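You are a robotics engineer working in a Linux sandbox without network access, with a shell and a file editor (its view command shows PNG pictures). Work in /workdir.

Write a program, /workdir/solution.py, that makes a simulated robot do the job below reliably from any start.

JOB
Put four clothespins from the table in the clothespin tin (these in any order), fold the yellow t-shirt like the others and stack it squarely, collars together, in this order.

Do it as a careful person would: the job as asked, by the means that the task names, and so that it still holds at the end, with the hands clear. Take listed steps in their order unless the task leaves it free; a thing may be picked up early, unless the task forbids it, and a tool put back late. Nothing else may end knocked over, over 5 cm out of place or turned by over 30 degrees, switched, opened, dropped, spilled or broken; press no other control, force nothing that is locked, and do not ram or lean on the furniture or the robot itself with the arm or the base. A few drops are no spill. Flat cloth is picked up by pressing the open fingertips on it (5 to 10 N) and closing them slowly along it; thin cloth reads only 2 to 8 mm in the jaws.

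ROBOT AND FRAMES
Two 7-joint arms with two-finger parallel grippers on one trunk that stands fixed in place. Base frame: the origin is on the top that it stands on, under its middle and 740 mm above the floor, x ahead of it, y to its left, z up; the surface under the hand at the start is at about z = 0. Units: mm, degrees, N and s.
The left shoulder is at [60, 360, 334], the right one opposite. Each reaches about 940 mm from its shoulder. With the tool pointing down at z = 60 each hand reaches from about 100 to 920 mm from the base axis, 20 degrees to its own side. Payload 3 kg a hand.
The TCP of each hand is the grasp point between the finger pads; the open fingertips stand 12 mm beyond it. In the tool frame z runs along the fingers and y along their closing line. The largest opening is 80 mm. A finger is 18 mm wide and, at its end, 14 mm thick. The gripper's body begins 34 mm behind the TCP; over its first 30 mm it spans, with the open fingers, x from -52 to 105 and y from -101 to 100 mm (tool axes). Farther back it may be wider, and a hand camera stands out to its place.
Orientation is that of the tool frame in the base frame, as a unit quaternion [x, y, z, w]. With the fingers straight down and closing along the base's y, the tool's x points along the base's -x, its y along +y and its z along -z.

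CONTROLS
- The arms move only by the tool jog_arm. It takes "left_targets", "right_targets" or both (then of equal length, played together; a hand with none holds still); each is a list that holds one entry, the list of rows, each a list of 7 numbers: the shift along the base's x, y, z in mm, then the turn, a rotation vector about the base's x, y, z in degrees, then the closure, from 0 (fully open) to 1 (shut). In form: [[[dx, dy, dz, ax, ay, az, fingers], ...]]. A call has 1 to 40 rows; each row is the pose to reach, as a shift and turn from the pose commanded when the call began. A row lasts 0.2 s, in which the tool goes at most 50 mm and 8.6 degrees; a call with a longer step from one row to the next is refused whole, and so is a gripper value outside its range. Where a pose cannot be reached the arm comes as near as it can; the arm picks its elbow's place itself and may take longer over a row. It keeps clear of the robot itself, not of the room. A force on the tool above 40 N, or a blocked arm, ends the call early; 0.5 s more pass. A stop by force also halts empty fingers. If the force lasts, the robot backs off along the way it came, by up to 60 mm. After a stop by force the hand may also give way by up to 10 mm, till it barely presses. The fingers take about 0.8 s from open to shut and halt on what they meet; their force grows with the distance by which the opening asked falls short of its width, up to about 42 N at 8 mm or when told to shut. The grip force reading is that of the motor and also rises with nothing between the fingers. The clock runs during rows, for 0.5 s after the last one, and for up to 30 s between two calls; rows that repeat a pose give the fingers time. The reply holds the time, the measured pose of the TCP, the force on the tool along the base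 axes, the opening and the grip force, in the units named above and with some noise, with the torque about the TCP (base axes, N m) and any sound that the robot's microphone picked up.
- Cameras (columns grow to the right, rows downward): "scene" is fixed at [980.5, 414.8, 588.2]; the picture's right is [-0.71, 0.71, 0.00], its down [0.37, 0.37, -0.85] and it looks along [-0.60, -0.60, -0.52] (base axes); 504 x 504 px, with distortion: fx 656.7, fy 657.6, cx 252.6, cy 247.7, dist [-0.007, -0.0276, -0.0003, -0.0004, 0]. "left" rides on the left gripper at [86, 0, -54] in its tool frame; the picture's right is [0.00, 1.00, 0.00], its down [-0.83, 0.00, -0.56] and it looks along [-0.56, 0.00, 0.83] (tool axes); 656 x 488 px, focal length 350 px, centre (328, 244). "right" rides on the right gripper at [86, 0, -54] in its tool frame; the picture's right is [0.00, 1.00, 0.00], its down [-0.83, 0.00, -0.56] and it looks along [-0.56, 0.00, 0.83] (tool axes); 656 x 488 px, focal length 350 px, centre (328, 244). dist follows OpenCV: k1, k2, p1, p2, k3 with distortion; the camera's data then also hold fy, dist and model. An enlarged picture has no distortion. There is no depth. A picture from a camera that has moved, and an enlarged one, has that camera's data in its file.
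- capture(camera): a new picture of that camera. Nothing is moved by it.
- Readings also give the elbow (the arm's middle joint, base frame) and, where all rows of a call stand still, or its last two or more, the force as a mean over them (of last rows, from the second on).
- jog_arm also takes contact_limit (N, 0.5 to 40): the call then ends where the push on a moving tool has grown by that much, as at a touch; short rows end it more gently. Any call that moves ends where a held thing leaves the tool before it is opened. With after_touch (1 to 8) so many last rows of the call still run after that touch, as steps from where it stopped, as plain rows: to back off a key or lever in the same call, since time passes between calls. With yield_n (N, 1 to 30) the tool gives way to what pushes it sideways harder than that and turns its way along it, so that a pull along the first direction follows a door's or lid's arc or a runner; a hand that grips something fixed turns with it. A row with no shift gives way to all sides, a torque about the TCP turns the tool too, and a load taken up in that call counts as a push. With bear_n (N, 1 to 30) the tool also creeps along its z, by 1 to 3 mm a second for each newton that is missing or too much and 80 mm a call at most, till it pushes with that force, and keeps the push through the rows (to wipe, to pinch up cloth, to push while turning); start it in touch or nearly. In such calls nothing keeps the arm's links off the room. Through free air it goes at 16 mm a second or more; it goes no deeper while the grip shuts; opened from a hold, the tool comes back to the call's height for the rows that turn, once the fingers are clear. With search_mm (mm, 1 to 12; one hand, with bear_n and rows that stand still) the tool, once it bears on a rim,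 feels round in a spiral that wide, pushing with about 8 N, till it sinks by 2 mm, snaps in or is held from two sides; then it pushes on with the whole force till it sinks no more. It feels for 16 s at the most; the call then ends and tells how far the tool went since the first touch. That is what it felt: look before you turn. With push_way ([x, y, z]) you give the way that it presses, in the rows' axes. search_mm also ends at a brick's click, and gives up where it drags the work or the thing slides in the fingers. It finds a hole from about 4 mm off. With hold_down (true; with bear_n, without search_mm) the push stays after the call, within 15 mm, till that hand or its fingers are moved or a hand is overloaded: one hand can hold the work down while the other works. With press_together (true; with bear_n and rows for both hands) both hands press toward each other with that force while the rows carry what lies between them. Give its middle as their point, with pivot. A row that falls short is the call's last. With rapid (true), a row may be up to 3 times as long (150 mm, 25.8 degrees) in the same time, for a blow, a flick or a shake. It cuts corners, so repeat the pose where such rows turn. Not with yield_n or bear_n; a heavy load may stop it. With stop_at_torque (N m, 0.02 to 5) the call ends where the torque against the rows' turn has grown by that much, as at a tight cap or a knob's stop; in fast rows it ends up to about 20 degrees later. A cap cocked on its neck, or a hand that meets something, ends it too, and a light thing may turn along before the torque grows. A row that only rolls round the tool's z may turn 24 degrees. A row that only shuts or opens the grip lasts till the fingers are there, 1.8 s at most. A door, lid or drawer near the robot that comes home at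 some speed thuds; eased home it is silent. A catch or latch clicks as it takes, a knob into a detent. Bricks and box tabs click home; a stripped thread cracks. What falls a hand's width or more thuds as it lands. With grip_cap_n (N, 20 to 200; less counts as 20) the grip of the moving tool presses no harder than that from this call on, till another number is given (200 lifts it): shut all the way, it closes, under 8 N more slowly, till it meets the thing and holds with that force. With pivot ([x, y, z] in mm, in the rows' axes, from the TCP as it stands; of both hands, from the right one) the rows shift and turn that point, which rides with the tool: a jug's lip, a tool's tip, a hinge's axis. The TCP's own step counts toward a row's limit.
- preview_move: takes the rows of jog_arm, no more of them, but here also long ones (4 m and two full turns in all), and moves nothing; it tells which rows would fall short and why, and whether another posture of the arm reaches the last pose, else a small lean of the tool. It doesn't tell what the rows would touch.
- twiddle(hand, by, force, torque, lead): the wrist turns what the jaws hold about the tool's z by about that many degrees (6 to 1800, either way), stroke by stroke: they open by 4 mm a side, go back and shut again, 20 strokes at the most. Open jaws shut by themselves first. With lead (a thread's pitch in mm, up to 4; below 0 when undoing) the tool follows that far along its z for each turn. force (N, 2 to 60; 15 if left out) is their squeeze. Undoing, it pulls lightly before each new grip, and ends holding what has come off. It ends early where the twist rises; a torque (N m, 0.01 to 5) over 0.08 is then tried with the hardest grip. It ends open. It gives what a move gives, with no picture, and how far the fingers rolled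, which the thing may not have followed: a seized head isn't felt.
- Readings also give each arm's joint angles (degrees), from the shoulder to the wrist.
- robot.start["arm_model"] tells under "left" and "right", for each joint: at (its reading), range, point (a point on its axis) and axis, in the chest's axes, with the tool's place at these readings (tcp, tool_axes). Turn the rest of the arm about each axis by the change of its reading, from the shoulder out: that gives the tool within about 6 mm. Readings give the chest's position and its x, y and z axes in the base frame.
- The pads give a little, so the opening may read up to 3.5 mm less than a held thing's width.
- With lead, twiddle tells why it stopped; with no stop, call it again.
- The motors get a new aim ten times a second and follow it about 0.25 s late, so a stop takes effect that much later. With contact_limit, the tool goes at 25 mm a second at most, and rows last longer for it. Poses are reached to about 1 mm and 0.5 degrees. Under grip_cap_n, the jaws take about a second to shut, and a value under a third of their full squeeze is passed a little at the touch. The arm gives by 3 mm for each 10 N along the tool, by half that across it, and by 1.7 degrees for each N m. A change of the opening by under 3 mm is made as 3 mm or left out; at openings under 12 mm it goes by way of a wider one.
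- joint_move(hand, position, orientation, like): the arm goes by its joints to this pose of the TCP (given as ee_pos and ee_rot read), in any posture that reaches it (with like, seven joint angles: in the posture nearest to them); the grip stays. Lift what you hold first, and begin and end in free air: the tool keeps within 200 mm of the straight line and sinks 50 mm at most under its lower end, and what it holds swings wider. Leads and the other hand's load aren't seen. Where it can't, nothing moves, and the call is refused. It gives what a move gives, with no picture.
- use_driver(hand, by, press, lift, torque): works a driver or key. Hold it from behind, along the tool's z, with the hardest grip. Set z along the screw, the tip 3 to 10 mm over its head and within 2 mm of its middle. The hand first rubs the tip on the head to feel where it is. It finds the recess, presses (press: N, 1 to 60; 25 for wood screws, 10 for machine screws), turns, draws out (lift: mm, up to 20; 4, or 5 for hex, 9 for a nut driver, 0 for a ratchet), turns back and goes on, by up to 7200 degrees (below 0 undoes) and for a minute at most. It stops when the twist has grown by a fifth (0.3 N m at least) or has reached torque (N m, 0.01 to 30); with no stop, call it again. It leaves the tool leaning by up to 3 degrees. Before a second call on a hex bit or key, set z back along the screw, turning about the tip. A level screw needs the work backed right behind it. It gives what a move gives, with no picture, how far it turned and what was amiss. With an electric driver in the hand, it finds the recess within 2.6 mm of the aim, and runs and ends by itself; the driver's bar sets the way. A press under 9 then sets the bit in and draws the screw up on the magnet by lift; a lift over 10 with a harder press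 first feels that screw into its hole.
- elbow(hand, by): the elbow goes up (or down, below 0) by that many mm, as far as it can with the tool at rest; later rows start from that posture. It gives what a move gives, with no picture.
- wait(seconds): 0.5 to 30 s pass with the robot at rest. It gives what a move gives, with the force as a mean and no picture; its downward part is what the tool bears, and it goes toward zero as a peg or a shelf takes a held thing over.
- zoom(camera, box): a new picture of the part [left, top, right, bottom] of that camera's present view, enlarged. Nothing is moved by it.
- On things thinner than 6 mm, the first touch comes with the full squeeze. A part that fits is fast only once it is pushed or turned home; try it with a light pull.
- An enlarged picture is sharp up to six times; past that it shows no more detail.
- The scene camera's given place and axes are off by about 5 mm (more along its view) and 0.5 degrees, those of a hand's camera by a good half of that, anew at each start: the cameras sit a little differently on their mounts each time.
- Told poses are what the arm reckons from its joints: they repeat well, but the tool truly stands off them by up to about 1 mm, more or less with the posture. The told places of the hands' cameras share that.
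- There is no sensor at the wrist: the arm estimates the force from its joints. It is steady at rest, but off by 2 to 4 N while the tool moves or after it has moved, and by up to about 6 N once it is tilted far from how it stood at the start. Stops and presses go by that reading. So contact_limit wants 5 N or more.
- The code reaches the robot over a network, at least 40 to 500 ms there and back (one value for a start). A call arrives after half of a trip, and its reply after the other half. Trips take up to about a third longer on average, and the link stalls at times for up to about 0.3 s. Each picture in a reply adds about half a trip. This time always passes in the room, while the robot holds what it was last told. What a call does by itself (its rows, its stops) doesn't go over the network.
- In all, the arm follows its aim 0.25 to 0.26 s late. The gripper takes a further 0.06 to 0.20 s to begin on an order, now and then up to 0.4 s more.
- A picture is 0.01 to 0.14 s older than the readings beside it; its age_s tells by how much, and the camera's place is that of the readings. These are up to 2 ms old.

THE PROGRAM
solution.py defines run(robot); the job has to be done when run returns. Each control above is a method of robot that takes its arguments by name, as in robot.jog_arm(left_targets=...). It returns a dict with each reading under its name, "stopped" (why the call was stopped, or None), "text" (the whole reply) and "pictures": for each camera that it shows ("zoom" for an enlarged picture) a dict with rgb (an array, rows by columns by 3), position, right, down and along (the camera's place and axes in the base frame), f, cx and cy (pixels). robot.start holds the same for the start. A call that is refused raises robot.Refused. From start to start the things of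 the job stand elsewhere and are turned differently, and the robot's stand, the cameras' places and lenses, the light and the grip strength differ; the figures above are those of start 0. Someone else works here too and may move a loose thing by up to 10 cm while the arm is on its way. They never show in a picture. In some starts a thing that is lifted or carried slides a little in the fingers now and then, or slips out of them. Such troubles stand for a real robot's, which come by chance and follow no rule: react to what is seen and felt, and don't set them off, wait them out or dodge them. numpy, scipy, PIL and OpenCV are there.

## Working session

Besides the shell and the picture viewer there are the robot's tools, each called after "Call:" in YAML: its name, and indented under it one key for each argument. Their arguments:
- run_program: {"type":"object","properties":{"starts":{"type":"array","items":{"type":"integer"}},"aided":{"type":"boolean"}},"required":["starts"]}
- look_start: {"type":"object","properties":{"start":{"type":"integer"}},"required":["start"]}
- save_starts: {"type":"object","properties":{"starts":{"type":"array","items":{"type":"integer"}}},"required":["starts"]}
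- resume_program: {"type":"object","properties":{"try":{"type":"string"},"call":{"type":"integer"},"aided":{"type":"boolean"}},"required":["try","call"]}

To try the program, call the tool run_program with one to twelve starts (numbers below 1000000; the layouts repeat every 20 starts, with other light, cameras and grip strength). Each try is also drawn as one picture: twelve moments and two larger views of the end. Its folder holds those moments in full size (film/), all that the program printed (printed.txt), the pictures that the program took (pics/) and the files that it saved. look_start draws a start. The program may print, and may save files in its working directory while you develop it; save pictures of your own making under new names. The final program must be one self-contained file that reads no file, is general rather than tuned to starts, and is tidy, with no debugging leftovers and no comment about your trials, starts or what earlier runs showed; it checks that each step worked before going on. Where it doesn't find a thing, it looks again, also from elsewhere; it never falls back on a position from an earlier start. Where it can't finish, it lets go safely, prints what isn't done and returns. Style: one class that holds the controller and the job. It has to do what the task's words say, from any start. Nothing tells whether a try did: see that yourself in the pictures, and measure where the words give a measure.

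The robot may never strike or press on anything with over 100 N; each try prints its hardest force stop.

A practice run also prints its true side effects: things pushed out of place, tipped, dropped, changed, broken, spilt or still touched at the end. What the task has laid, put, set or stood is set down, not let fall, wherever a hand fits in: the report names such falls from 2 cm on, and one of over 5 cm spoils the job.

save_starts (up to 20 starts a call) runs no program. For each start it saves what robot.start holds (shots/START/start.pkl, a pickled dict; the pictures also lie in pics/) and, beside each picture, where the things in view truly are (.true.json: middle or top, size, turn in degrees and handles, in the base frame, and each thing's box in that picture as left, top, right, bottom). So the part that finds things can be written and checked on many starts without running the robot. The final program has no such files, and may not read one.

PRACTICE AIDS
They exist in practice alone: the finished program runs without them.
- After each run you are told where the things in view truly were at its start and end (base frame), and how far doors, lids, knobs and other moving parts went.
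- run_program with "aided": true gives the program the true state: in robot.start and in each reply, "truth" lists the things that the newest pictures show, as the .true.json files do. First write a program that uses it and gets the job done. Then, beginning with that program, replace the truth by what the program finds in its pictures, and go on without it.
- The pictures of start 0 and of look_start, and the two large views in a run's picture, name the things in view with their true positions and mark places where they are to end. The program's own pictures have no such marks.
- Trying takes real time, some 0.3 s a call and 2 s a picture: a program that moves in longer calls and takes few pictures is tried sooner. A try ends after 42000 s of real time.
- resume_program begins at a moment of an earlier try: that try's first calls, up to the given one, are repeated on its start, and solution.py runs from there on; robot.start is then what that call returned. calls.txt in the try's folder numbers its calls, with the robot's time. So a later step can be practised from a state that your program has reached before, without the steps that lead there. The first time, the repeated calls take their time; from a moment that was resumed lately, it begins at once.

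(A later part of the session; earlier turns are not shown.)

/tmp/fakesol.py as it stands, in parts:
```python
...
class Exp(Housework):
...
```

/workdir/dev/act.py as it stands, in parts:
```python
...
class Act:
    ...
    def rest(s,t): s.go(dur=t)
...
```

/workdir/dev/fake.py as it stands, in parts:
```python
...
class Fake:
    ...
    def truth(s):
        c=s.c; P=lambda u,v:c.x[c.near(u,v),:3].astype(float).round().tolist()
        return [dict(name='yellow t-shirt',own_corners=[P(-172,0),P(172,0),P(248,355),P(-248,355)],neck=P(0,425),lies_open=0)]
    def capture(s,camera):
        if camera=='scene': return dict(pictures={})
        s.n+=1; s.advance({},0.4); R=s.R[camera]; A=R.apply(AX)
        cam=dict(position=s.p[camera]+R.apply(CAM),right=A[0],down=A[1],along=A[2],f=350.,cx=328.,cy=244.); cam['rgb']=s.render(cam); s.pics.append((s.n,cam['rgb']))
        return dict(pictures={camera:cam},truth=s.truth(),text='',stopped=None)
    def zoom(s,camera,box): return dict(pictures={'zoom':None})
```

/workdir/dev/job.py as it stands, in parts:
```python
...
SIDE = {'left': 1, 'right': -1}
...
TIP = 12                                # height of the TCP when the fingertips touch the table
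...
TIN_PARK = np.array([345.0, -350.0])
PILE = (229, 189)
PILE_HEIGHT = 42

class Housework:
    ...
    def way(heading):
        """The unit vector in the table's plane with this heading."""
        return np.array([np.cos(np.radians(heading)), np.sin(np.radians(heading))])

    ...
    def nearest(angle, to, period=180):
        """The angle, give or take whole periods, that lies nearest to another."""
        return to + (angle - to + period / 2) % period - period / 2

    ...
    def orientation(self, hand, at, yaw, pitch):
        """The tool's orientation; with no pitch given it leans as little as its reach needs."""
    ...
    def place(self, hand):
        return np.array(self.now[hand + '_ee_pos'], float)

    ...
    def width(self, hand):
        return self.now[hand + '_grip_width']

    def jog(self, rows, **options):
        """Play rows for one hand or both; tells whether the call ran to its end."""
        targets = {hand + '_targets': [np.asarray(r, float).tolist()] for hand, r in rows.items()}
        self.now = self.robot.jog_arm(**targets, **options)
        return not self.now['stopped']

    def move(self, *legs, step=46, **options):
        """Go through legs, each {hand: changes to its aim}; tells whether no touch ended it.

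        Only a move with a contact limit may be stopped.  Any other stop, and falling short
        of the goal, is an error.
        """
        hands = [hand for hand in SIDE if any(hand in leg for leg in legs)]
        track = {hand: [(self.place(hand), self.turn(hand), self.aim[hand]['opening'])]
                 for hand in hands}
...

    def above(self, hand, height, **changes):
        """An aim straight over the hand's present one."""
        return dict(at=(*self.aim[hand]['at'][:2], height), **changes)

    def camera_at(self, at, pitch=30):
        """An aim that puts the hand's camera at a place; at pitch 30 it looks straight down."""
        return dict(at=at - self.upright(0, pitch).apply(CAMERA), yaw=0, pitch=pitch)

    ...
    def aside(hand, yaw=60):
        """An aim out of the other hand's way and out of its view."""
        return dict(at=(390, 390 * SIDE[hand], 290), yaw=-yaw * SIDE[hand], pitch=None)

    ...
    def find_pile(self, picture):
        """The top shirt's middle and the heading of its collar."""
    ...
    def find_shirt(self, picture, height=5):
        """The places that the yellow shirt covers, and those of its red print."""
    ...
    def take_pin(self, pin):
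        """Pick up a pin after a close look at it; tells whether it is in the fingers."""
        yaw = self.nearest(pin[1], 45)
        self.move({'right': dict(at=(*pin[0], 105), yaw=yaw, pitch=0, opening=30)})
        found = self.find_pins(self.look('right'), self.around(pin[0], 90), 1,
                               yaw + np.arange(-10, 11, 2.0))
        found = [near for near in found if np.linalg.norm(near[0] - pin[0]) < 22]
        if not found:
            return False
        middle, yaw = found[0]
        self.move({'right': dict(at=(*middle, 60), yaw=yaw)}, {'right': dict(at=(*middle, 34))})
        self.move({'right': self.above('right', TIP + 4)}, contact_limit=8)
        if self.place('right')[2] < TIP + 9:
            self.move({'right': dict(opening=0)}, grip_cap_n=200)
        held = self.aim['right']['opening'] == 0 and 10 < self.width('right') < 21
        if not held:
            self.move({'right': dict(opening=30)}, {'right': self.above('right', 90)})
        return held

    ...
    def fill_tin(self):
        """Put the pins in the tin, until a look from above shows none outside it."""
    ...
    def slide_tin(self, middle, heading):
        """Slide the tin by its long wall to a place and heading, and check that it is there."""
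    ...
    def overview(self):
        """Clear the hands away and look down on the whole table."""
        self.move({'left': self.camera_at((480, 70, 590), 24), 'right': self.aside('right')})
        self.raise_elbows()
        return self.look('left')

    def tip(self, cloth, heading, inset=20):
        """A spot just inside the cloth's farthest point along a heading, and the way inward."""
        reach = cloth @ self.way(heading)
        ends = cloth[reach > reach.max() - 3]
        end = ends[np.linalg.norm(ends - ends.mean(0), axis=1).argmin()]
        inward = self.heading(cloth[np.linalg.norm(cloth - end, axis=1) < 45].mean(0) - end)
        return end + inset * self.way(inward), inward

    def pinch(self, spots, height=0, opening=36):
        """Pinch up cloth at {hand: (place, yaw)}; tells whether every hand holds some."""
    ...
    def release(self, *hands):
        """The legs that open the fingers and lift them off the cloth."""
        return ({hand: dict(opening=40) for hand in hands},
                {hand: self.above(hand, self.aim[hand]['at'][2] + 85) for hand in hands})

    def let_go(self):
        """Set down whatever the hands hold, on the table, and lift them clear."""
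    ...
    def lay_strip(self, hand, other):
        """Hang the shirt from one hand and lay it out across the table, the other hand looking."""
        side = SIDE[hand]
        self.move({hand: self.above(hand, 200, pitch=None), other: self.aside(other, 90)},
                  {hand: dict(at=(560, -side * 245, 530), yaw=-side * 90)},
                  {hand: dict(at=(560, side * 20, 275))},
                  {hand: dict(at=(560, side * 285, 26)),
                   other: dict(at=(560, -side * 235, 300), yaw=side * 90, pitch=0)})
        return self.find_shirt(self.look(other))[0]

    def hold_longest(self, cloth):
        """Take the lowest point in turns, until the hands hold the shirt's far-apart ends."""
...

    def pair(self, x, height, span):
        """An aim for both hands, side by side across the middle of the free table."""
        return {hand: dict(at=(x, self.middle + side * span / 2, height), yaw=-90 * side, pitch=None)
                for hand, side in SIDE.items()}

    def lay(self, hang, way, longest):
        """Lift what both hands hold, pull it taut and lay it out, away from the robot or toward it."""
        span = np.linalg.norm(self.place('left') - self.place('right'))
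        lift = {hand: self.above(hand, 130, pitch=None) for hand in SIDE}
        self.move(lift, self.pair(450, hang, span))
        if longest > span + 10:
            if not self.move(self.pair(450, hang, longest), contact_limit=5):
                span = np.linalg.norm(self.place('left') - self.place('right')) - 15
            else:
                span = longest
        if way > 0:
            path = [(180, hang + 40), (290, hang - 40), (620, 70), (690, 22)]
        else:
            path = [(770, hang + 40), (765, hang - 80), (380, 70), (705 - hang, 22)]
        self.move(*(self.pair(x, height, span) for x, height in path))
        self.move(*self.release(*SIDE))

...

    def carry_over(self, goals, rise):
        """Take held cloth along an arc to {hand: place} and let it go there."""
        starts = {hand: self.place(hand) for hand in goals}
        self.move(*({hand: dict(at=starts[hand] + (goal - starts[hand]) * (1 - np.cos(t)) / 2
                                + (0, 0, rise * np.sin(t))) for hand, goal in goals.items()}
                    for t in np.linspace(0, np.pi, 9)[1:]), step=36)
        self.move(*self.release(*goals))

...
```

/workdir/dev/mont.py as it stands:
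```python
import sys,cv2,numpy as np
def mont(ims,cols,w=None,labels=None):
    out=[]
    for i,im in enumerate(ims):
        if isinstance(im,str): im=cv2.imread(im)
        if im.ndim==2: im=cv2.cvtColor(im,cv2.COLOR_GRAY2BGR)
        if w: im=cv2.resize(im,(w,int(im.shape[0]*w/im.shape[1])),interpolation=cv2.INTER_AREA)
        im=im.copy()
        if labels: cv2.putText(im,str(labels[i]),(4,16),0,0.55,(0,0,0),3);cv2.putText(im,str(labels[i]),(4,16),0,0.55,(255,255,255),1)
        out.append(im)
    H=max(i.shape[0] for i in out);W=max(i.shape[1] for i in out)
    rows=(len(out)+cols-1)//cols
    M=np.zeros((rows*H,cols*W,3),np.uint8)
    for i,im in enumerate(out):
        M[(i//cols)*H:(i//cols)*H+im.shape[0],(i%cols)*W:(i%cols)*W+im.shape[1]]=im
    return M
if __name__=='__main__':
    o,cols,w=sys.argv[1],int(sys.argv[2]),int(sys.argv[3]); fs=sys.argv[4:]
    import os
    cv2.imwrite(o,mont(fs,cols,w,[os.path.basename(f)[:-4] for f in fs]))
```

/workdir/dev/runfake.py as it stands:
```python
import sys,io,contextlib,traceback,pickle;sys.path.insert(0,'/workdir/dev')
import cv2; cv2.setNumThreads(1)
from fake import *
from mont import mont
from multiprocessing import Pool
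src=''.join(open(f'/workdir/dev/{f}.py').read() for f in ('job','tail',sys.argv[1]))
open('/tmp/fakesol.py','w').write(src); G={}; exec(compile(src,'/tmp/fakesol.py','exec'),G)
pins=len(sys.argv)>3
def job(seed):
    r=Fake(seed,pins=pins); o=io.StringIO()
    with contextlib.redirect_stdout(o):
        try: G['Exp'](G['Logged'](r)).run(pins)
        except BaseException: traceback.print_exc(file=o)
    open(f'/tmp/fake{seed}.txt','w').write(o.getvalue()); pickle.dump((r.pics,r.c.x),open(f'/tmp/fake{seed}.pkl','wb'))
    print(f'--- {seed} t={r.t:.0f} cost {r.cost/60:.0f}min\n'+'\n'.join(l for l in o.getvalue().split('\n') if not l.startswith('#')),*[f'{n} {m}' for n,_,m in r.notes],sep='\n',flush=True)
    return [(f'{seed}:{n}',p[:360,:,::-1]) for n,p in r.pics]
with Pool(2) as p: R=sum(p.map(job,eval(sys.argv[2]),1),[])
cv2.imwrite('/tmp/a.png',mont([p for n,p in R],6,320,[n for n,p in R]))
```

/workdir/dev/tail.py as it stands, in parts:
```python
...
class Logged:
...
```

```bash
cd /workdir; python3 - <<'E'
s=open('dev/job.py').read()
s=s.replace("self.move({'right': self.above('right', TIP + 4)}, contact_limit=8)\n        if self.place('right')[2] < TIP + 9:","self.move({'right': self.above('right', TIP + 6)}, contact_limit=8)\n        if self.place('right')[2] < TIP + 10:")
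a=s.index("    def pair(self, x, height, span):"); b=s.index("    def carry_over(")
s=s[:a]+'''    def pair(self, x, height, span, heading=90, y=LANE):
        """An aim for both hands, their cameras outward; the heading is from right to left."""
        return {hand: dict(at=(*((x, y) + side * span / 2 * self.way(heading)), height),
                           yaw=heading - 90 - 90 * side, pitch=None) for hand, side in SIDE.items()}

    def pinch_pair(self, left, right, height=0):
        """Pinch a spot with each hand, the fingers closing across the line between them."""
        heading = self.nearest(self.heading(left - right), 90, 360)
        return self.pinch({'left': (left, heading - 180), 'right': (right, heading)}, height)

    def lay(self, hang, way, longest):
        """Lift what both hands hold, pull it taut and lay it out, away from the robot or toward it."""
        left, right = self.place('left')[:2], self.place('right')[:2]
        span = np.linalg.norm(left - right)
        start = np.array([*(left + right) / 2, 60, self.nearest(self.heading(left - right), 90, 360)])
        self.move(*(self.pair(x, height, span, heading, y)
                    for x, y, height, heading in np.linspace(start, (450, LANE, hang, 90), 4)))
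        if longest > span + 10:
            if not self.move(self.pair(450, hang, longest), contact_limit=5):
                span = np.linalg.norm(self.place('left') - self.place('right')) - 15
            else:
                span = longest
        if way > 0:
            path = [(190, hang + 30), (290, hang - 50), (620, 70), (690, 22)]
        else:
            path = [(770, hang + 30), (765, hang - 80), (380, 70), (695 - hang, 22)]
        self.move(*(self.pair(x, height, span) for x, height in path), )
        self.move(*self.release(*SIDE))

'''+s[b:]
s=s.replace("PILE = (229, 189)\n","LANE = 10                               # the y about which the shirt is laid out\nPILE = (229, 189)\n")
open('dev/job.py','w').write(s)
E
cat > dev/exp2.py <<'E'
    def see(self, tag):
        picture = self.overview()
        cloth, ink = self.find_shirt(picture)
        print(f'== {tag}: area {len(cloth)*4/1e3:.0f}k ink {len(ink)*4} x {cloth[:,0].min()}..{cloth[:,0].max()} y {cloth[:,1].min()}..{cloth[:,1].max()}', flush=True)
        self.picture = picture
        self.own = np.array(self.robot.truth['own_corners'])[:, :2]; self.neck = np.array(self.robot.truth['neck'])[:2]
        return cloth, ink

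    def inside(self, cloth, p, inset=24):
        end = cloth[np.linalg.norm(cloth - p, axis=1).argmin()]
        d = cloth[np.linalg.norm(cloth - end, axis=1) < 45].mean(0) - end
        return end + d / max(np.linalg.norm(d), 8) * inset

    def both(self, a, b):
        a, b = (a, b) if a[1] > b[1] else (b, a)
        for k in range(2):
            if self.pinch_pair(a, b): return True
            print('MISSED', self.width('left'), self.width('right')); self.move(*self.release(*SIDE))
            cloth, _ = self.see('missed'); a, b = self.inside(cloth, a, 25), self.inside(cloth, b, 25)
        raise RuntimeError('missed twice')

    def open_up(self):
        for attempt in range(2):
            try:
                cloth, _ = self.see('heap')
                if not self.hold_longest(cloth):
                    self.let_go(); continue
                span = np.linalg.norm(self.place('left') - self.place('right'))
                self.lay(330, 1, span + 30)
                cloth, ink = self.see('diagonal'); self.robot.zoom(camera='left', box=[120, 0, 520, 340])
                third = self.tip(cloth, 180)[0]
                keep = max([self.tip(cloth, 70)[0], self.tip(cloth, -70)[0]], key=lambda e: abs(e[1] - third[1]))
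                self.both(third, keep)
                self.lay(370, 1, min(490, np.linalg.norm(third - keep) + 50))
                return self.see('laid')
            except RuntimeError as e:
                print('TROUBLE', e); self.let_go()
        raise SystemExit

    def frame(self, cloth):
        hem = self.own[:2].mean(0); d = self.own[0] - self.own[1]
        a = np.array([d[1], -d[0]]) / np.linalg.norm(d); a *= np.sign(a @ (self.neck - hem))
        b = self.way(self.heading(a) + 90)
        return hem, a, b, np.c_[(cloth - hem) @ a, (cloth - hem) @ b]

    def fold(self, cloth):
        o, a, b, L = self.frame(cloth)
        length = L[:, 0].max(); print('frame', o, self.heading(a), 'length', length)
        W = 180
        for side in (1, -1):
            uh = (L[abs(L[:, 0] - 25) < 5, 1] * side).max() - 26
            vs = length - 85; us = min((L[abs(L[:, 0] - vs) < 5, 1] * side).max() - 28, 210)
            pts = sorted([(18, uh), (vs, us)], key=lambda p: -p[0] * a[0])
            pts = dict(zip(('left', 'right') if b[1] * side > 0 else ('right', 'left'), pts))
            print('side', side, pts)
            P = {h: o + a * v + b * side * u for h, (v, u) in pts.items()}
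            far = list(pts)[0]; yaw = self.nearest(self.heading(a), 0)
            if not self.pinch({h: (P[h], yaw - 180 * SIDE[h] * (h == far)) for h in P}): print('MISSED')
            self.carry_over({h: np.r_[o + a * v + b * side * (W - u), 28] for h, (v, u) in pts.items()}, 50)
            cloth, _ = self.see('side'); L = np.c_[(cloth - o) @ a, (cloth - o) @ b]
        sg = np.sign(b[1])
        vs = {s_: L[abs(L[:, 1] - 72 * s_ * sg) < 6, 0].max() - 12 for s_ in (1, -1)}
        if not self.pinch_pair(*(o + a * vs[s_] + b * 78 * s_ * sg for s_ in (1, -1)), 6): print('MISSED')
        self.carry_over({h: np.r_[o + a * (length - vs[s_] - 5) + b * 78 * s_ * sg, 42] for h, s_ in SIDE.items()}, 135)
        cloth, _ = self.see('half'); self.robot.zoom(camera='left', box=[170, 20, 490, 330])
        return self.heading(a)

    def stack(self, head):
        cloth, _ = self.find_shirt(self.picture, 22); self.pile = self.find_pile(self.picture) or self.pile
        a = self.way(head); b = self.way(head + 90); u = cloth @ a; v = cloth @ b
        mid = np.median(v); end = u[abs(v - mid) < 30].max(); length = end - u.min()
        print('packet', length, np.ptp(v), 'pile', self.pile)
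        goal = self.nearest(self.pile[1] + 180, 0, 360); yaw = self.nearest(head, -90, 360)
        if not self.pinch({'left': (a * (end - 24) + b * mid, yaw)}, 16, 44): print('MISSED')
        g = self.way(goal); final = self.pile[0] + g * (length / 2 - 24)
        p = self.place('left')
        self.move({'left': dict(at=(*(p[:2] - a * 40), 130))}, {'left': dict(at=(*(p[:2] - a * 150), 300), pitch=None)},
                  {'left': dict(at=(430, 260, 310), yaw=(yaw + goal) / 2)}, {'left': dict(at=(*(final - g * 235), 300), yaw=goal, pitch=0)}, step=40)
        self.robot.capture(camera='left'); self.robot.capture(camera='scene')
        self.move({'left': dict(at=(*(final - g * 190), 225))}, {'left': dict(at=(*(final - g * 50), 110))}, {'left': dict(at=(*final, 72))}, step=30)
        self.move(*self.release('left'))
        self.move({'left': self.camera_at((self.pile[0][0] - 30, self.pile[0][1], 420), 26)})
        self.robot.capture(camera='left')

    def run(self, pins=True):
        if pins:
            print('filled', self.fill_tin()); self.tin_home = self.tin
            print('parked', self.slide_tin(TIN_PARK, 0), self.tin_home, self.tin)
        else:
            self.tin = (TIN_PARK, 0)
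        cloth, ink = self.open_up()
        for k in range(2):
            o, a, b, L = self.frame(cloth)
            self.both(self.inside(cloth, self.own[0]), self.inside(cloth, self.own[1]))
            span = np.linalg.norm(self.place('left') - self.place('right'))
            self.lay(430, -1, 320 if span < 280 else 0)
            cloth, ink = self.see('hem lay'); self.robot.zoom(camera='left', box=[120, 0, 520, 340]); up = len(ink) * 4 > 600
            if self.robot.truth['lies_open'] > 0.7 or len(cloth) * 4 > 115e3: break
        else: return
        self.pile = self.find_pile(self.picture); print('pile', self.pile)
        o, a, b, L = self.frame(cloth)
        self.both(*(o + b * u + a * (L[abs(L[:, 1] - u) < 8, 0].max() - 22) for u in (135, -135)))
        self.lay(405, -1 if up else 1, 0)
        cloth, ink = self.see('shoulder lay'); self.robot.zoom(camera='left', box=[120, 0, 520, 340])
        if len(cloth) * 4 < 110e3: return
        self.stack(self.fold(cloth))
        if pins:
            self.overview(); self.move({'left': self.aside('left')})
            print('back', self.slide_tin(*self.tin_home))


def run(robot):
    Exp(Logged(robot)).run()
E
tail -3 dev/tail.py; export OMP_NUM_THREADS=1; rm -f /tmp/a.png; time python3 dev/runfake.py exp2 [1,2] 2>&1 | cut -c1-200 | head -120
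```

```text
            if not s.quiet: print(line, flush=True)
            return out
        return call
--- 1 t=0 cost 0min
Traceback (most recent call last):
  File "/workdir/dev/runfake.py", line 12, in job
    try: G['Exp'](G['Logged'](r)).run(pins)
         ~^^^^^^^
KeyError: 'Exp'

--- 2 t=0 cost 0min
Traceback (most recent call last):
  File "/workdir/dev/runfake.py", line 12, in job
    try: G['Exp'](G['Logged'](r)).run(pins)
         ~^^^^^^^
KeyError: 'Exp'

Traceback (most recent call last):
  File "/workdir/dev/runfake.py", line 18, in <module>
    cv2.imwrite('/tmp/a.png',mont([p for n,p in R],6,320,[n for n,p in R]))
                             ~~~~^^^^^^^^^^^^^^^^^^^^^^^^^^^^^^^^^^^^^^^^^
  File "/workdir/dev/mont.py", line 11, in mont
    H=max(i.shape[0] for i in out);W=max(i.shape[1] for i in out)
ValueError: max() iterable argument is empty
real	0m6.325s
user	0m9.286s
sys	0m0.233s
```

```bash
cd /workdir; sed -i '1i \\n\nclass Exp(Housework):' dev/exp2.py; export OMP_NUM_THREADS=1; rm -f /tmp/a.png; time python3 dev/runfake.py exp2 [1,2] 2>&1 | cut -c1-200 | head -120
```

```text
--- 2 t=57 cost 12min
== heap: area 39k ink 256 x 406.0..646.0 y 10.0..240.0
TROUBLE the yellow shirt is not in view
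== heap: area 44k ink 228 x 426.0..704.0 y 64.0..312.0
TROUBLE the yellow shirt is not in view
Traceback (most recent call last):
  File "/workdir/dev/runfake.py", line 12, in job
    try: G['Exp'](G['Logged'](r)).run(pins)
         ~~~~~~~~~~~~~~~~~~~~~~~~~~~~^^^^^^
  File "/tmp/fakesol.py", line 639, in run
    cloth, ink = self.open_up()
                 ~~~~~~~~~~~~^^
  File "/tmp/fakesol.py", line 586, in open_up
    raise SystemExit
SystemExit

--- 1 t=49 cost 11min
== heap: area 32k ink 1544 x 400.0..600.0 y 38.0..258.0
TROUBLE the yellow shirt is not in view
== heap: area 50k ink 2604 x 422.0..678.0 y 2.0..302.0
TROUBLE the yellow shirt is not in view
Traceback (most recent call last):
  File "/workdir/dev/runfake.py", line 12, in job
    try: G['Exp'](G['Logged'](r)).run(pins)
         ~~~~~~~~~~~~~~~~~~~~~~~~~~~~^^^^^^
  File "/tmp/fakesol.py", line 639, in run
    cloth, ink = self.open_up()
                 ~~~~~~~~~~~~^^
  File "/tmp/fakesol.py", line 586, in open_up
    raise SystemExit
SystemExit

real	0m37.114s
user	1m7.574s
sys	0m0.299s
```

```bash
cd /workdir; cut -c1-250 /tmp/fake1.txt | head -40
```

```text
#1 overview jog_arm real0 t=2.3 8r  L[537.  70. 506.] w80.0 F[0 0 0] j[0 0 0 0 0 0 0] R[ 390. -390.  290.] w80.0 F[0 0 0] j[0 0 0 0 0 0 0]  
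#2 overview capture real0 own [[540, 80, 5], [547, 74, 2], [588, 80, 3], [482, 225, 1]] neck [468.0, 153.0, 7.0] open 0 {}
== heap: area 32k ink 1544 x 400.0..600.0 y 38.0..258.0
#3 hold_longest jog_arm real3 t=6.3 12r  L[498. 148.  75.] w2.5 F[0 0 0] j[0 0 0 0 0 0 0]  
#4 lay_strip jog_arm real9 t=13.4 32r  L[560. 285.  26.] w2.5 F[0 0 0] j[0 0 0 0 0 0 0] R[ 560. -235.  300.] w80.0 F[0 0 0] j[0 0 0 0 0 0 0]  
#5 lay_strip capture real1 own [[501, 108, 1], [434, 139, 8], [430, 108, 1], [649, 4, 1]] neck [615.0, 96.0, 6.0] open 0 {}
TROUBLE the yellow shirt is not in view
#6 let_go jog_arm real2 t=15.2 1r  L[560. 285.  26.] w2.5 F[0 0 0] j[0 0 0 0 0 0 0]  
#7 let_go jog_arm real2 t=16.6 1r  L[560. 285.  26.] w2.5 F[0 0 0] j[0 0 0 0 0 0 0]  
#8 let_go jog_arm real2 t=17.5 1r {'contact_limit': 8} L[560. 285.  22.] w2.5 F[0 0 0] j[0 0 0 0 0 0 0]  
#9 let_go jog_arm real1 t=18.9 1r  L[560. 285.  22.] w30.0 F[0 0 0] j[0 0 0 0 0 0 0]  
#10 let_go jog_arm real0 t=20.2 3r  L[560. 285. 130.] w30.0 F[0 0 0] j[0 0 0 0 0 0 0] R[ 560. -235.  300.] w80.0 F[0 0 0] j[0 0 0 0 0 0 0]  
#11 overview jog_arm real0 t=23.3 12r  L[537.  70. 506.] w30.0 F[0 0 0] j[0 0 0 0 0 0 0] R[ 390. -390.  290.] w80.0 F[0 0 0] j[0 0 0 0 0 0 0]  
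#12 overview capture real0 own [[500, 104, 1], [425, 142, 16], [427, 98, 1], [649, 4, 1]] neck [615.0, 96.0, 6.0] open 0 {}
== heap: area 50k ink 2604 x 422.0..678.0 y 2.0..302.0
#13 hold_longest jog_arm real0 t=27.3 12r  L[555. 157.  75.] w0.0 F[0 0 0] j[0 0 0 0 0 0 0]  
#14 hold_longest jog_arm real0 t=28.7 1r  L[555. 157.  75.] w40.0 F[0 0 0] j[0 0 0 0 0 0 0]  
#15 pinch jog_arm real0 t=32.0 13r  L[545. 280.  20.] w36.0 F[0 0 0] j[0 0 0 0 0 0 0]  
#16 pinch jog_arm real1 t=34.8 6r {'bear_n': 7} L[546. 280.  22.] w2.5 F[0 0 0] j[0 0 0 0 0 0 0]  
#17 lay_strip jog_arm real9 t=42.3 34r  L[560. 285.  26.] w2.5 F[0 0 0] j[0 0 0 0 0 0 0] R[ 560. -235.  300.] w80.0 F[0 0 0] j[0 0 0 0 0 0 0]  
#18 lay_strip capture real1 own [[502, 110, 19], [505, 129, 2], [423, 119, 1], [659, 7, 1]] neck [583.0, 93.0, 12.0] open 0 {}
TROUBLE the yellow shirt is not in view
#19 let_go jog_arm real2 t=44.1 1r  L[560. 285.  26.] w2.5 F[0 0 0] j[0 0 0 0 0 0 0]  
#20 let_go jog_arm real2 t=45.5 1r  L[560. 285.  26.] w2.5 F[0 0 0] j[0 0 0 0 0 0 0]  
#21 let_go jog_arm real1 t=46.4 1r {'contact_limit': 8} L[560. 285.  22.] w2.5 F[0 0 0] j[0 0 0 0 0 0 0]  
#22 let_go jog_arm real1 t=47.8 1r  L[560. 285.  22.] w30.0 F[0 0 0] j[0 0 0 0 0 0 0]  
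#23 let_go jog_arm real0 t=49.1 3r  L[560. 285. 130.] w30.0 F[0 0 0] j[0 0 0 0 0 0 0] R[ 560. -235.  300.] w80.0 F[0 0 0] j[0 0 0 0 0 0 0]  
Traceback (most recent call last):
  File "/workdir/dev/runfake.py", line 12, in job
    try: G['Exp'](G['Logged'](r)).run(pins)
         ~~~~~~~~~~~~~~~~~~~~~~~~~~~~^^^^^^
  File "/tmp/fakesol.py", line 639, in run
    cloth, ink = self.open_up()
                 ~~~~~~~~~~~~^^
  File "/tmp/fakesol.py", line 586, in open_up
    raise SystemExit
SystemExit
```

View /tmp/a.png

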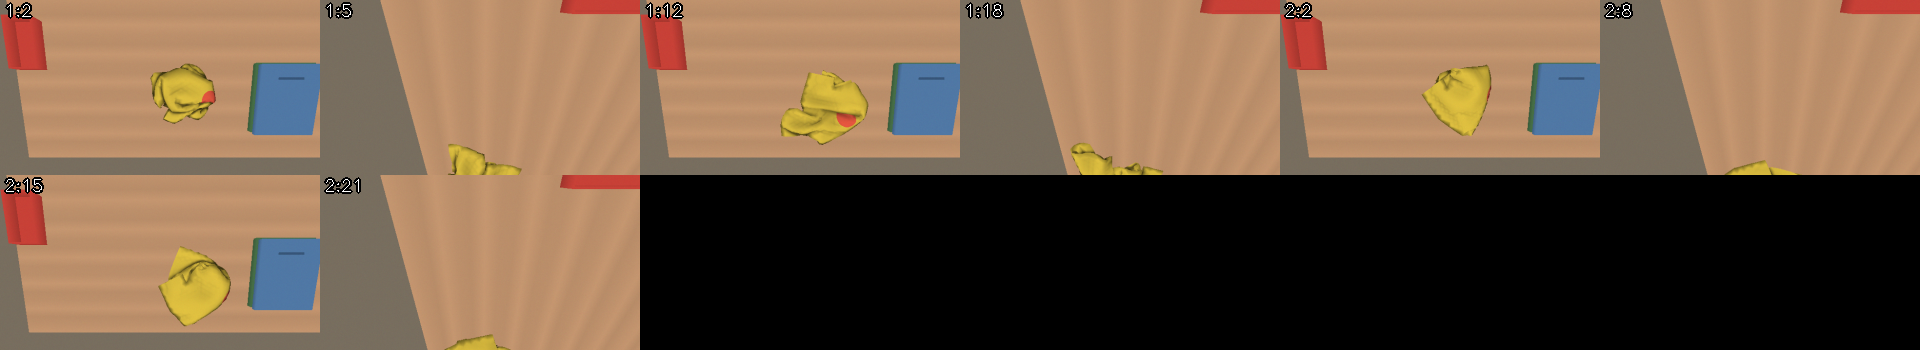

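```bash
cd /workdir; sed -i 's/other: dict(at=(560, -side \* 235, 300), yaw=side \* 90, pitch=0)/other: dict(at=(560, -side * 220, 400), yaw=side * 90, pitch=0)/' dev/job.py; export OMP_NUM_THREADS=1; rm -f /tmp/a.png; time python3 dev/runfake.py exp2 [1,2] 2>&1 | cut -c1-200 | head -120
```

```text
--- 1 t=111 cost 29min
== heap: area 32k ink 1544 x 400.0..600.0 y 38.0..258.0
== diagonal: area 91k ink 3684 x 402.0..714.0 y -246.0..268.0
== laid: area 109k ink 0 x 350.0..708.0 y -208.0..240.0
== hem lay: area 114k ink 0 x 230.0..668.0 y -222.0..172.0
== hem lay: area 92k ink 0 x 226.0..656.0 y -170.0..124.0

27 gap 30 [384. 140.  85.] [393.  -6.  85.]
28 gap 30 [384. 140.  16.] [393.  -6.  14.]
29 gap 30 [384. 140.  38.] [393.  -6.  37.]
35 gap 20 [259.  87.  85.] [281. -48.  85.]
36 gap 20 [259.  87.  14.] [281. -48.  17.]
37 gap 20 [260.  87.  60.] [282. -48.  60.]
38 gap 29 [450.  83. 430.] [450. -63. 430.]
--- 2 t=189 cost 43min
== heap: area 39k ink 256 x 406.0..646.0 y 10.0..240.0
== diagonal: area 99k ink 0 x 392.0..724.0 y -250.0..268.0
== laid: area 126k ink 3340 x 354.0..730.0 y -202.0..236.0
== hem lay: area 155k ink 3364 x 244.0..680.0 y -234.0..236.0
pile (array([520., 472.]), np.float64(180.0))
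== shoulder lay: area 152k ink 156 x 236.0..672.0 y -232.0..228.0
frame [669.   2.] 178.6638975291062 length 431.6347998226808
side 1 {'right': (18, np.float64(144.22338559834236)), 'left': (np.float64(346.6347998226808), 210)}
== side: area 102k ink 0 x 242.0..676.0 y -70.0..228.0
side -1 {'left': (18, np.float64(144.05725002231208)), 'right': (np.float64(346.6347998226808), np.float64(190.53386231239585))}
== side: area 60k ink 0 x 242.0..676.0 y -76.0..80.0
== half: area 49k ink 3280 x 460.0..694.0 y -88.0..172.0
packet 228.91733581428548 252.02475417863045 pile (array([520., 472.]), np.float64(180.0))

34 slack left -1 [265. 163.  64.] {'j6': 8, 'j7': -46, 'd': 214}
35 slack right -9 [ 276. -165.  124.] {'j6': 22, 'j7': -45, 'd': 206}
44 gap 26 [420. -74. 281.] [ 527. -258.  181.]
50 slack left -0 [601. 111. 276.] {'j6': 64, 'j7': 112, 'd': 548}
50 gap 30 [649. 142. 104.] [330. 173.  94.]
54 slack left -27 [620.  47. 220.] {'j6': 53, 'j7': -209, 'd': 560}
62 slack left -24 [508.  52. 285.] {'j6': 59, 'j7': 120, 'd': 492}
real	1m42.355s
user	2m52.419s
sys	0m0.345s
```

View /tmp/a.png

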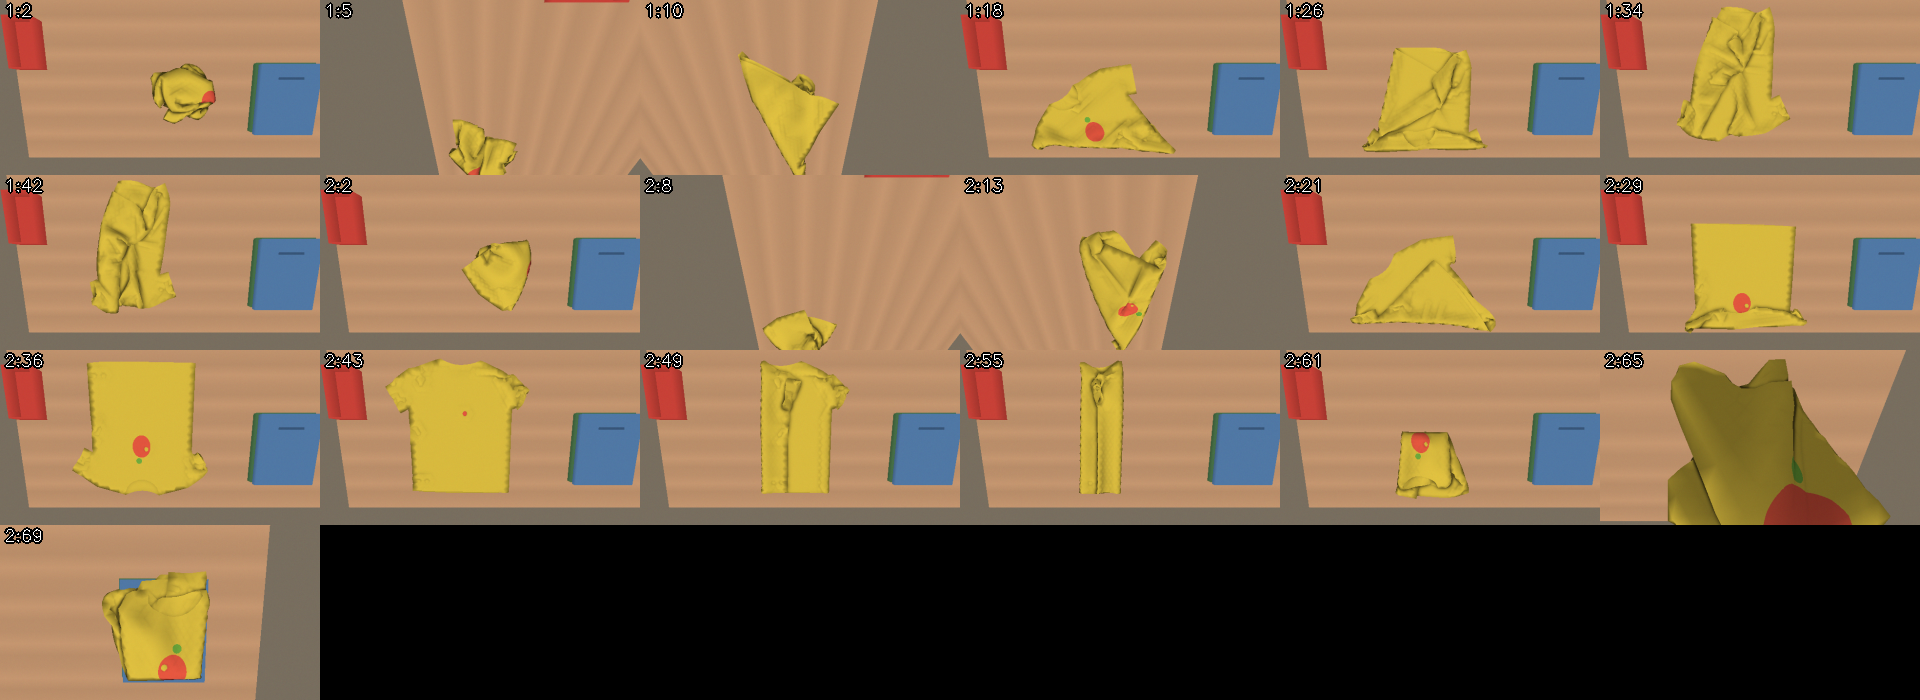

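```bash
cd /workdir; python3 - <<'E'
s=open('dev/job.py').read()
a=s.index("    def move(self, *legs"); b=s.index("    def above(self")
s=s[:a]+'''    def plan(self, legs, step):
        """The poses and openings, row by row, that lead each hand through the legs."""
        hands = [hand for hand in SIDE if any(hand in leg for leg in legs)]
        track = {hand: [(self.place(hand), self.turn(hand), self.aim[hand]['opening'])]
                 for hand in hands}
        for leg in legs:
            spans, count = {}, 1
            for hand in hands:
                aim = self.aim[hand]
                at, turn, opening = track[hand][-1]
                swing = np.radians([0, 0, leg.get(hand, {}).get('yaw', aim['yaw']) - aim['yaw']])
                aim.update(leg.get(hand, {}))
                shift = tilt = np.zeros(3)
                if {'at', 'yaw', 'pitch'} & set(leg.get(hand, ())):
                    goal = self.orientation(hand, aim['at'], aim['yaw'], aim['pitch'])
                    shift = aim['at'] - at
                    tilt = (goal * (Rotation.from_rotvec(swing) * turn).inv()).as_rotvec()
                spans[hand] = shift, swing, tilt, aim['opening'] - opening
                spin = np.degrees(np.linalg.norm(swing + tilt))
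                count = max(count, int(max(np.linalg.norm(shift) / step, spin / 8.1)) + 1)
            for hand, (shift, swing, tilt, widen) in spans.items():
                at, turn, opening = track[hand][-1]
                track[hand] += [(at + shift * t,
                                 Rotation.from_rotvec(tilt * t) * Rotation.from_rotvec(swing * t) * turn,
                                 opening + widen * t) for t in np.arange(1, count + 1) / count]
        return track

    def move(self, *legs, step=46, **options):
        """Go through legs, each {hand: changes to its aim}; tells whether no touch ended it.

        Only a move with a contact limit may be stopped.  Any other stop, and falling short
        of the goal, is an error.
        """
        track = self.plan(legs, step)
        while len(next(iter(track.values()))) > 1:
            rows = {hand: np.array([[*(at - start), *(turn * facing.inv()).as_rotvec(degrees=True),
                                     np.clip(1 - opening / 80, 0, 1)] for at, turn, opening in rest[:40]])
                    for hand, ((start, facing, _), *rest) in track.items()}
            count = min(np.argmax([*np.linalg.norm(r[:, 3:6], axis=1) > 170, True]) for r in rows.values())
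            track = {hand: poses[count:] for hand, poses in track.items()}
            ended = self.jog({hand: r[:count] for hand, r in rows.items()}, **options)
            if not ended or any(np.linalg.norm(self.place(hand) - poses[0][0]) > 20
                                for hand, poses in track.items()):
                for hand in track:
                    facing = self.heading(self.turn(hand).apply([0, 1, 0])) - 90
                    self.aim[hand].update(at=self.place(hand),
                                          yaw=self.nearest(facing, -60 * SIDE[hand], 360))
                if not ended and 'contact_limit' in options:
                    return False
                raise RuntimeError('a move fell short: %s' % self.now['stopped'])
        return True

'''+s[b:]
s=s.replace("for x, height in path), )","for x, height in path))")
open('dev/job.py','w').write(s)
s=open('dev/exp2.py').read()
a=s.index("        sg = np.sign(b[1])"); b=s.index("    def run(self, pins")
s=s[:a]+'''        sg = np.sign(b[1]); mid = np.median(L[L[:, 0] < 150, 1])
        for inset in (6, 24):
            vs = {s_: L[abs(L[:, 1] - mid - 70 * s_ * sg) < 6, 0].min() + inset for s_ in (1, -1)}
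            if self.pinch_pair(*(o + a * vs[s_] + b * (mid + 76 * s_ * sg) for s_ in (1, -1)), 6, 44): break
            print('MISSED'); self.move(*self.release(*SIDE))
        self.carry_over({h: np.r_[o + a * (length - vs[s_] - 25) + b * (mid + 76 * s_ * sg), 40] for h, s_ in SIDE.items()}, 135)
        cloth, _ = self.see('half'); self.robot.zoom(camera='left', box=[170, 20, 490, 330])
        return self.heading(a)

    def stack(self, head):
        cloth, _ = self.find_shirt(self.picture, 15); self.pile = self.find_pile(self.picture) or self.pile
        a = self.way(head); b = self.way(head + 90); u = cloth @ a; v = cloth @ b
        mid = np.median(v); end = u[abs(v - mid) < 30].min(); length = u.max() - end
        print('packet', length, np.ptp(v), 'pile', self.pile)
        goal = self.nearest(self.pile[1] + 180, 0, 360); yaw = self.nearest(head - 90, 0, 360)
        for inset in (10, 28):
            if self.pinch({'left': (a * (end + inset) + b * mid, yaw)}, 16, 56): break
            print('MISSED'); self.move(*self.release('left'))
        g = self.way(goal); final = self.pile[0] + g * (PILE[0] / 2 - 8)
        p = self.place('left')
        self.move({'left': dict(at=(*(p[:2] + a * 40), 130))}, {'left': dict(at=(*(p[:2] + a * 150), 300), pitch=None)},
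                  {'left': dict(at=(430, 260, 310), yaw=(yaw + goal - 90) / 2)}, {'left': dict(at=(*(final - g * 235), 300), yaw=goal - 90, pitch=0)}, step=40)
        self.robot.capture(camera='left'); self.robot.capture(camera='scene')
        self.move({'left': dict(at=(*(final - g * 190), 225))}, {'left': dict(at=(*(final - g * 50), 110))}, {'left': dict(at=(*final, 72))}, step=30)
        self.move({'left': dict(opening=50)}, {'left': self.above('left', 170)})
        self.move({'left': self.camera_at((self.pile[0][0] - 30, self.pile[0][1], 420), 26)})
        self.robot.capture(camera='left'); self.robot.capture(camera='scene')

'''+s[b:]
open('dev/exp2.py','w').write(s)
s=open('dev/job.py').read()
s=s.replace("def pinch_pair(self, left, right, height=0):","def pinch_pair(self, left, right, height=0, opening=36):").replace("'right': (right, heading)}, height)","'right': (right, heading)}, height, opening)")
open('dev/job.py','w').write(s)
E
export OMP_NUM_THREADS=1; rm -f /tmp/a.png; time python3 dev/runfake.py exp2 [2,3] pins 2>&1 | cut -c1-200 | head -120
```

```text
Traceback (most recent call last):
  File "/workdir/dev/runfake.py", line 7, in <module>
    open('/tmp/fakesol.py','w').write(src); G={}; exec(compile(src,'/tmp/fakesol.py','exec'),G)
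                                                       ~~~~~~~^^^^^^^^^^^^^^^^^^^^^^^^^^^^^^
  File "/tmp/fakesol.py", line 128
    count = min(np.argmax([*np.linalg.norm(r[:, 3:6], axis=1) > 170, True]) for r in rows.values())
                                                              ^
SyntaxError: invalid syntax
real	0m0.798s
user	0m0.521s
sys	0m0.110s
```

View /tmp/a.png

```text
The path /tmp/a.png does not exist. Please provide a valid path.
```

```bash
cd /workdir; python3 - <<'E'
s=open('dev/job.py').read()
s=s.replace("count = min(np.argmax([*np.linalg.norm(r[:, 3:6], axis=1) > 170, True]) for r in rows.values())","count = min(np.cumprod(np.linalg.norm(r[:, 3:6], axis=1) < 170).sum() for r in rows.values())")
open('dev/job.py','w').write(s)
E
export OMP_NUM_THREADS=1; rm -f /tmp/a.png; time python3 dev/runfake.py exp2 [2,3] pins 2>&1 | cut -c1-200 | head -120
```

```text
--- 3 t=279 cost 53min
filled True
parked True (array([ 382., -204.]), np.float64(68.0)) (array([ 346., -348.]), np.float64(-1.0))
== heap: area 33k ink 3660 x 400.0..606.0 y 12.0..272.0
== diagonal: area 100k ink 0 x 386.0..702.0 y -250.0..264.0
== laid: area 120k ink 0 x 352.0..732.0 y -210.0..228.0
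== hem lay: area 141k ink 0 x 242.0..680.0 y -234.0..196.0
pile (array([520., 472.]), np.float64(180.0))
== shoulder lay: area 144k ink 0 x 292.0..734.0 y -204.0..192.0
frame [309.  33.] -5.063616853030085 length 425.3461614670124
side 1 {'left': (np.float64(340.3461614670124), np.float64(152.1044812472522)), 'right': (18, np.float64(135.64515889035096))}
== side: area 102k ink 0 x 292.0..734.0 y -204.0..94.0
side -1 {'right': (np.float64(340.3461614670124), np.float64(166.15071424287237)), 'left': (18, np.float64(149.86791546042238))}
== side: area 65k ink 0 x 298.0..734.0 y -86.0..94.0
== half: area 40k ink 0 x 512.0..734.0 y -104.0..90.0
packet 220.98229755946113 193.3437493310953 pile (array([520., 472.]), np.float64(180.0))
back True

83 slack right -4 [ 296. -179.  153.] {'j6': 29, 'j7': -45, 'd': 211}
96 gap 28 [650.  31. 113.] [331.  76. 113.]
--- 2 t=315 cost 57min
filled False
parked True (array([ 404., -220.]), np.float64(85.0)) (array([ 346., -348.]), np.float64(1.0))
== heap: area 39k ink 260 x 406.0..646.0 y 10.0..240.0
== diagonal: area 94k ink 0 x 408.0..710.0 y -236.0..270.0
== laid: area 119k ink 1988 x 360.0..714.0 y -220.0..230.0
== hem lay: area 149k ink 3576 x 242.0..682.0 y -218.0..226.0
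pile (array([520., 472.]), np.float64(180.0))
== shoulder lay: area 148k ink 0 x 232.0..670.0 y -208.0..226.0
frame [664.   4.] 178.79936601847496 length 432.788194748162
side 1 {'right': (18, np.float64(140.62358967900144)), 'left': (np.float64(347.788194748162), np.float64(191.3605118280306))}
== side: area 106k ink 0 x 232.0..672.0 y -68.0..226.0
side -1 {'left': (18, np.float64(145.59555174561163)), 'right': (np.float64(347.788194748162), np.float64(178.83930934480998))}
== side: area 67k ink 0 x 238.0..672.0 y -78.0..94.0
== half: area 38k ink 0 x 226.0..440.0 y -90.0..114.0
packet 212.0073361407173 196.81306795883106 pile (array([520., 472.]), np.float64(180.0))
back True

110 slack left -1 [265. 163.  64.] {'j6': 8, 'j7': -46, 'd': 214}
111 slack right -8 [ 275. -163.  122.] {'j6': 22, 'j7': -45, 'd': 207}
120 gap 17 [402. -80. 253.] [ 542. -238.  167.]
140 slack left -22 [439.  17. 135.] {'j6': 34, 'j7': 119, 'd': 428}
141 slack left -60 [431.  13.  18.] {'j6': 17, 'j7': 132, 'd': 434}
142 slack left -63 [417.  13.  55.] {'j6': 21, 'j7': 133, 'd': 416}
real	2m9.656s
user	4m1.545s
sys	0m0.922s
```

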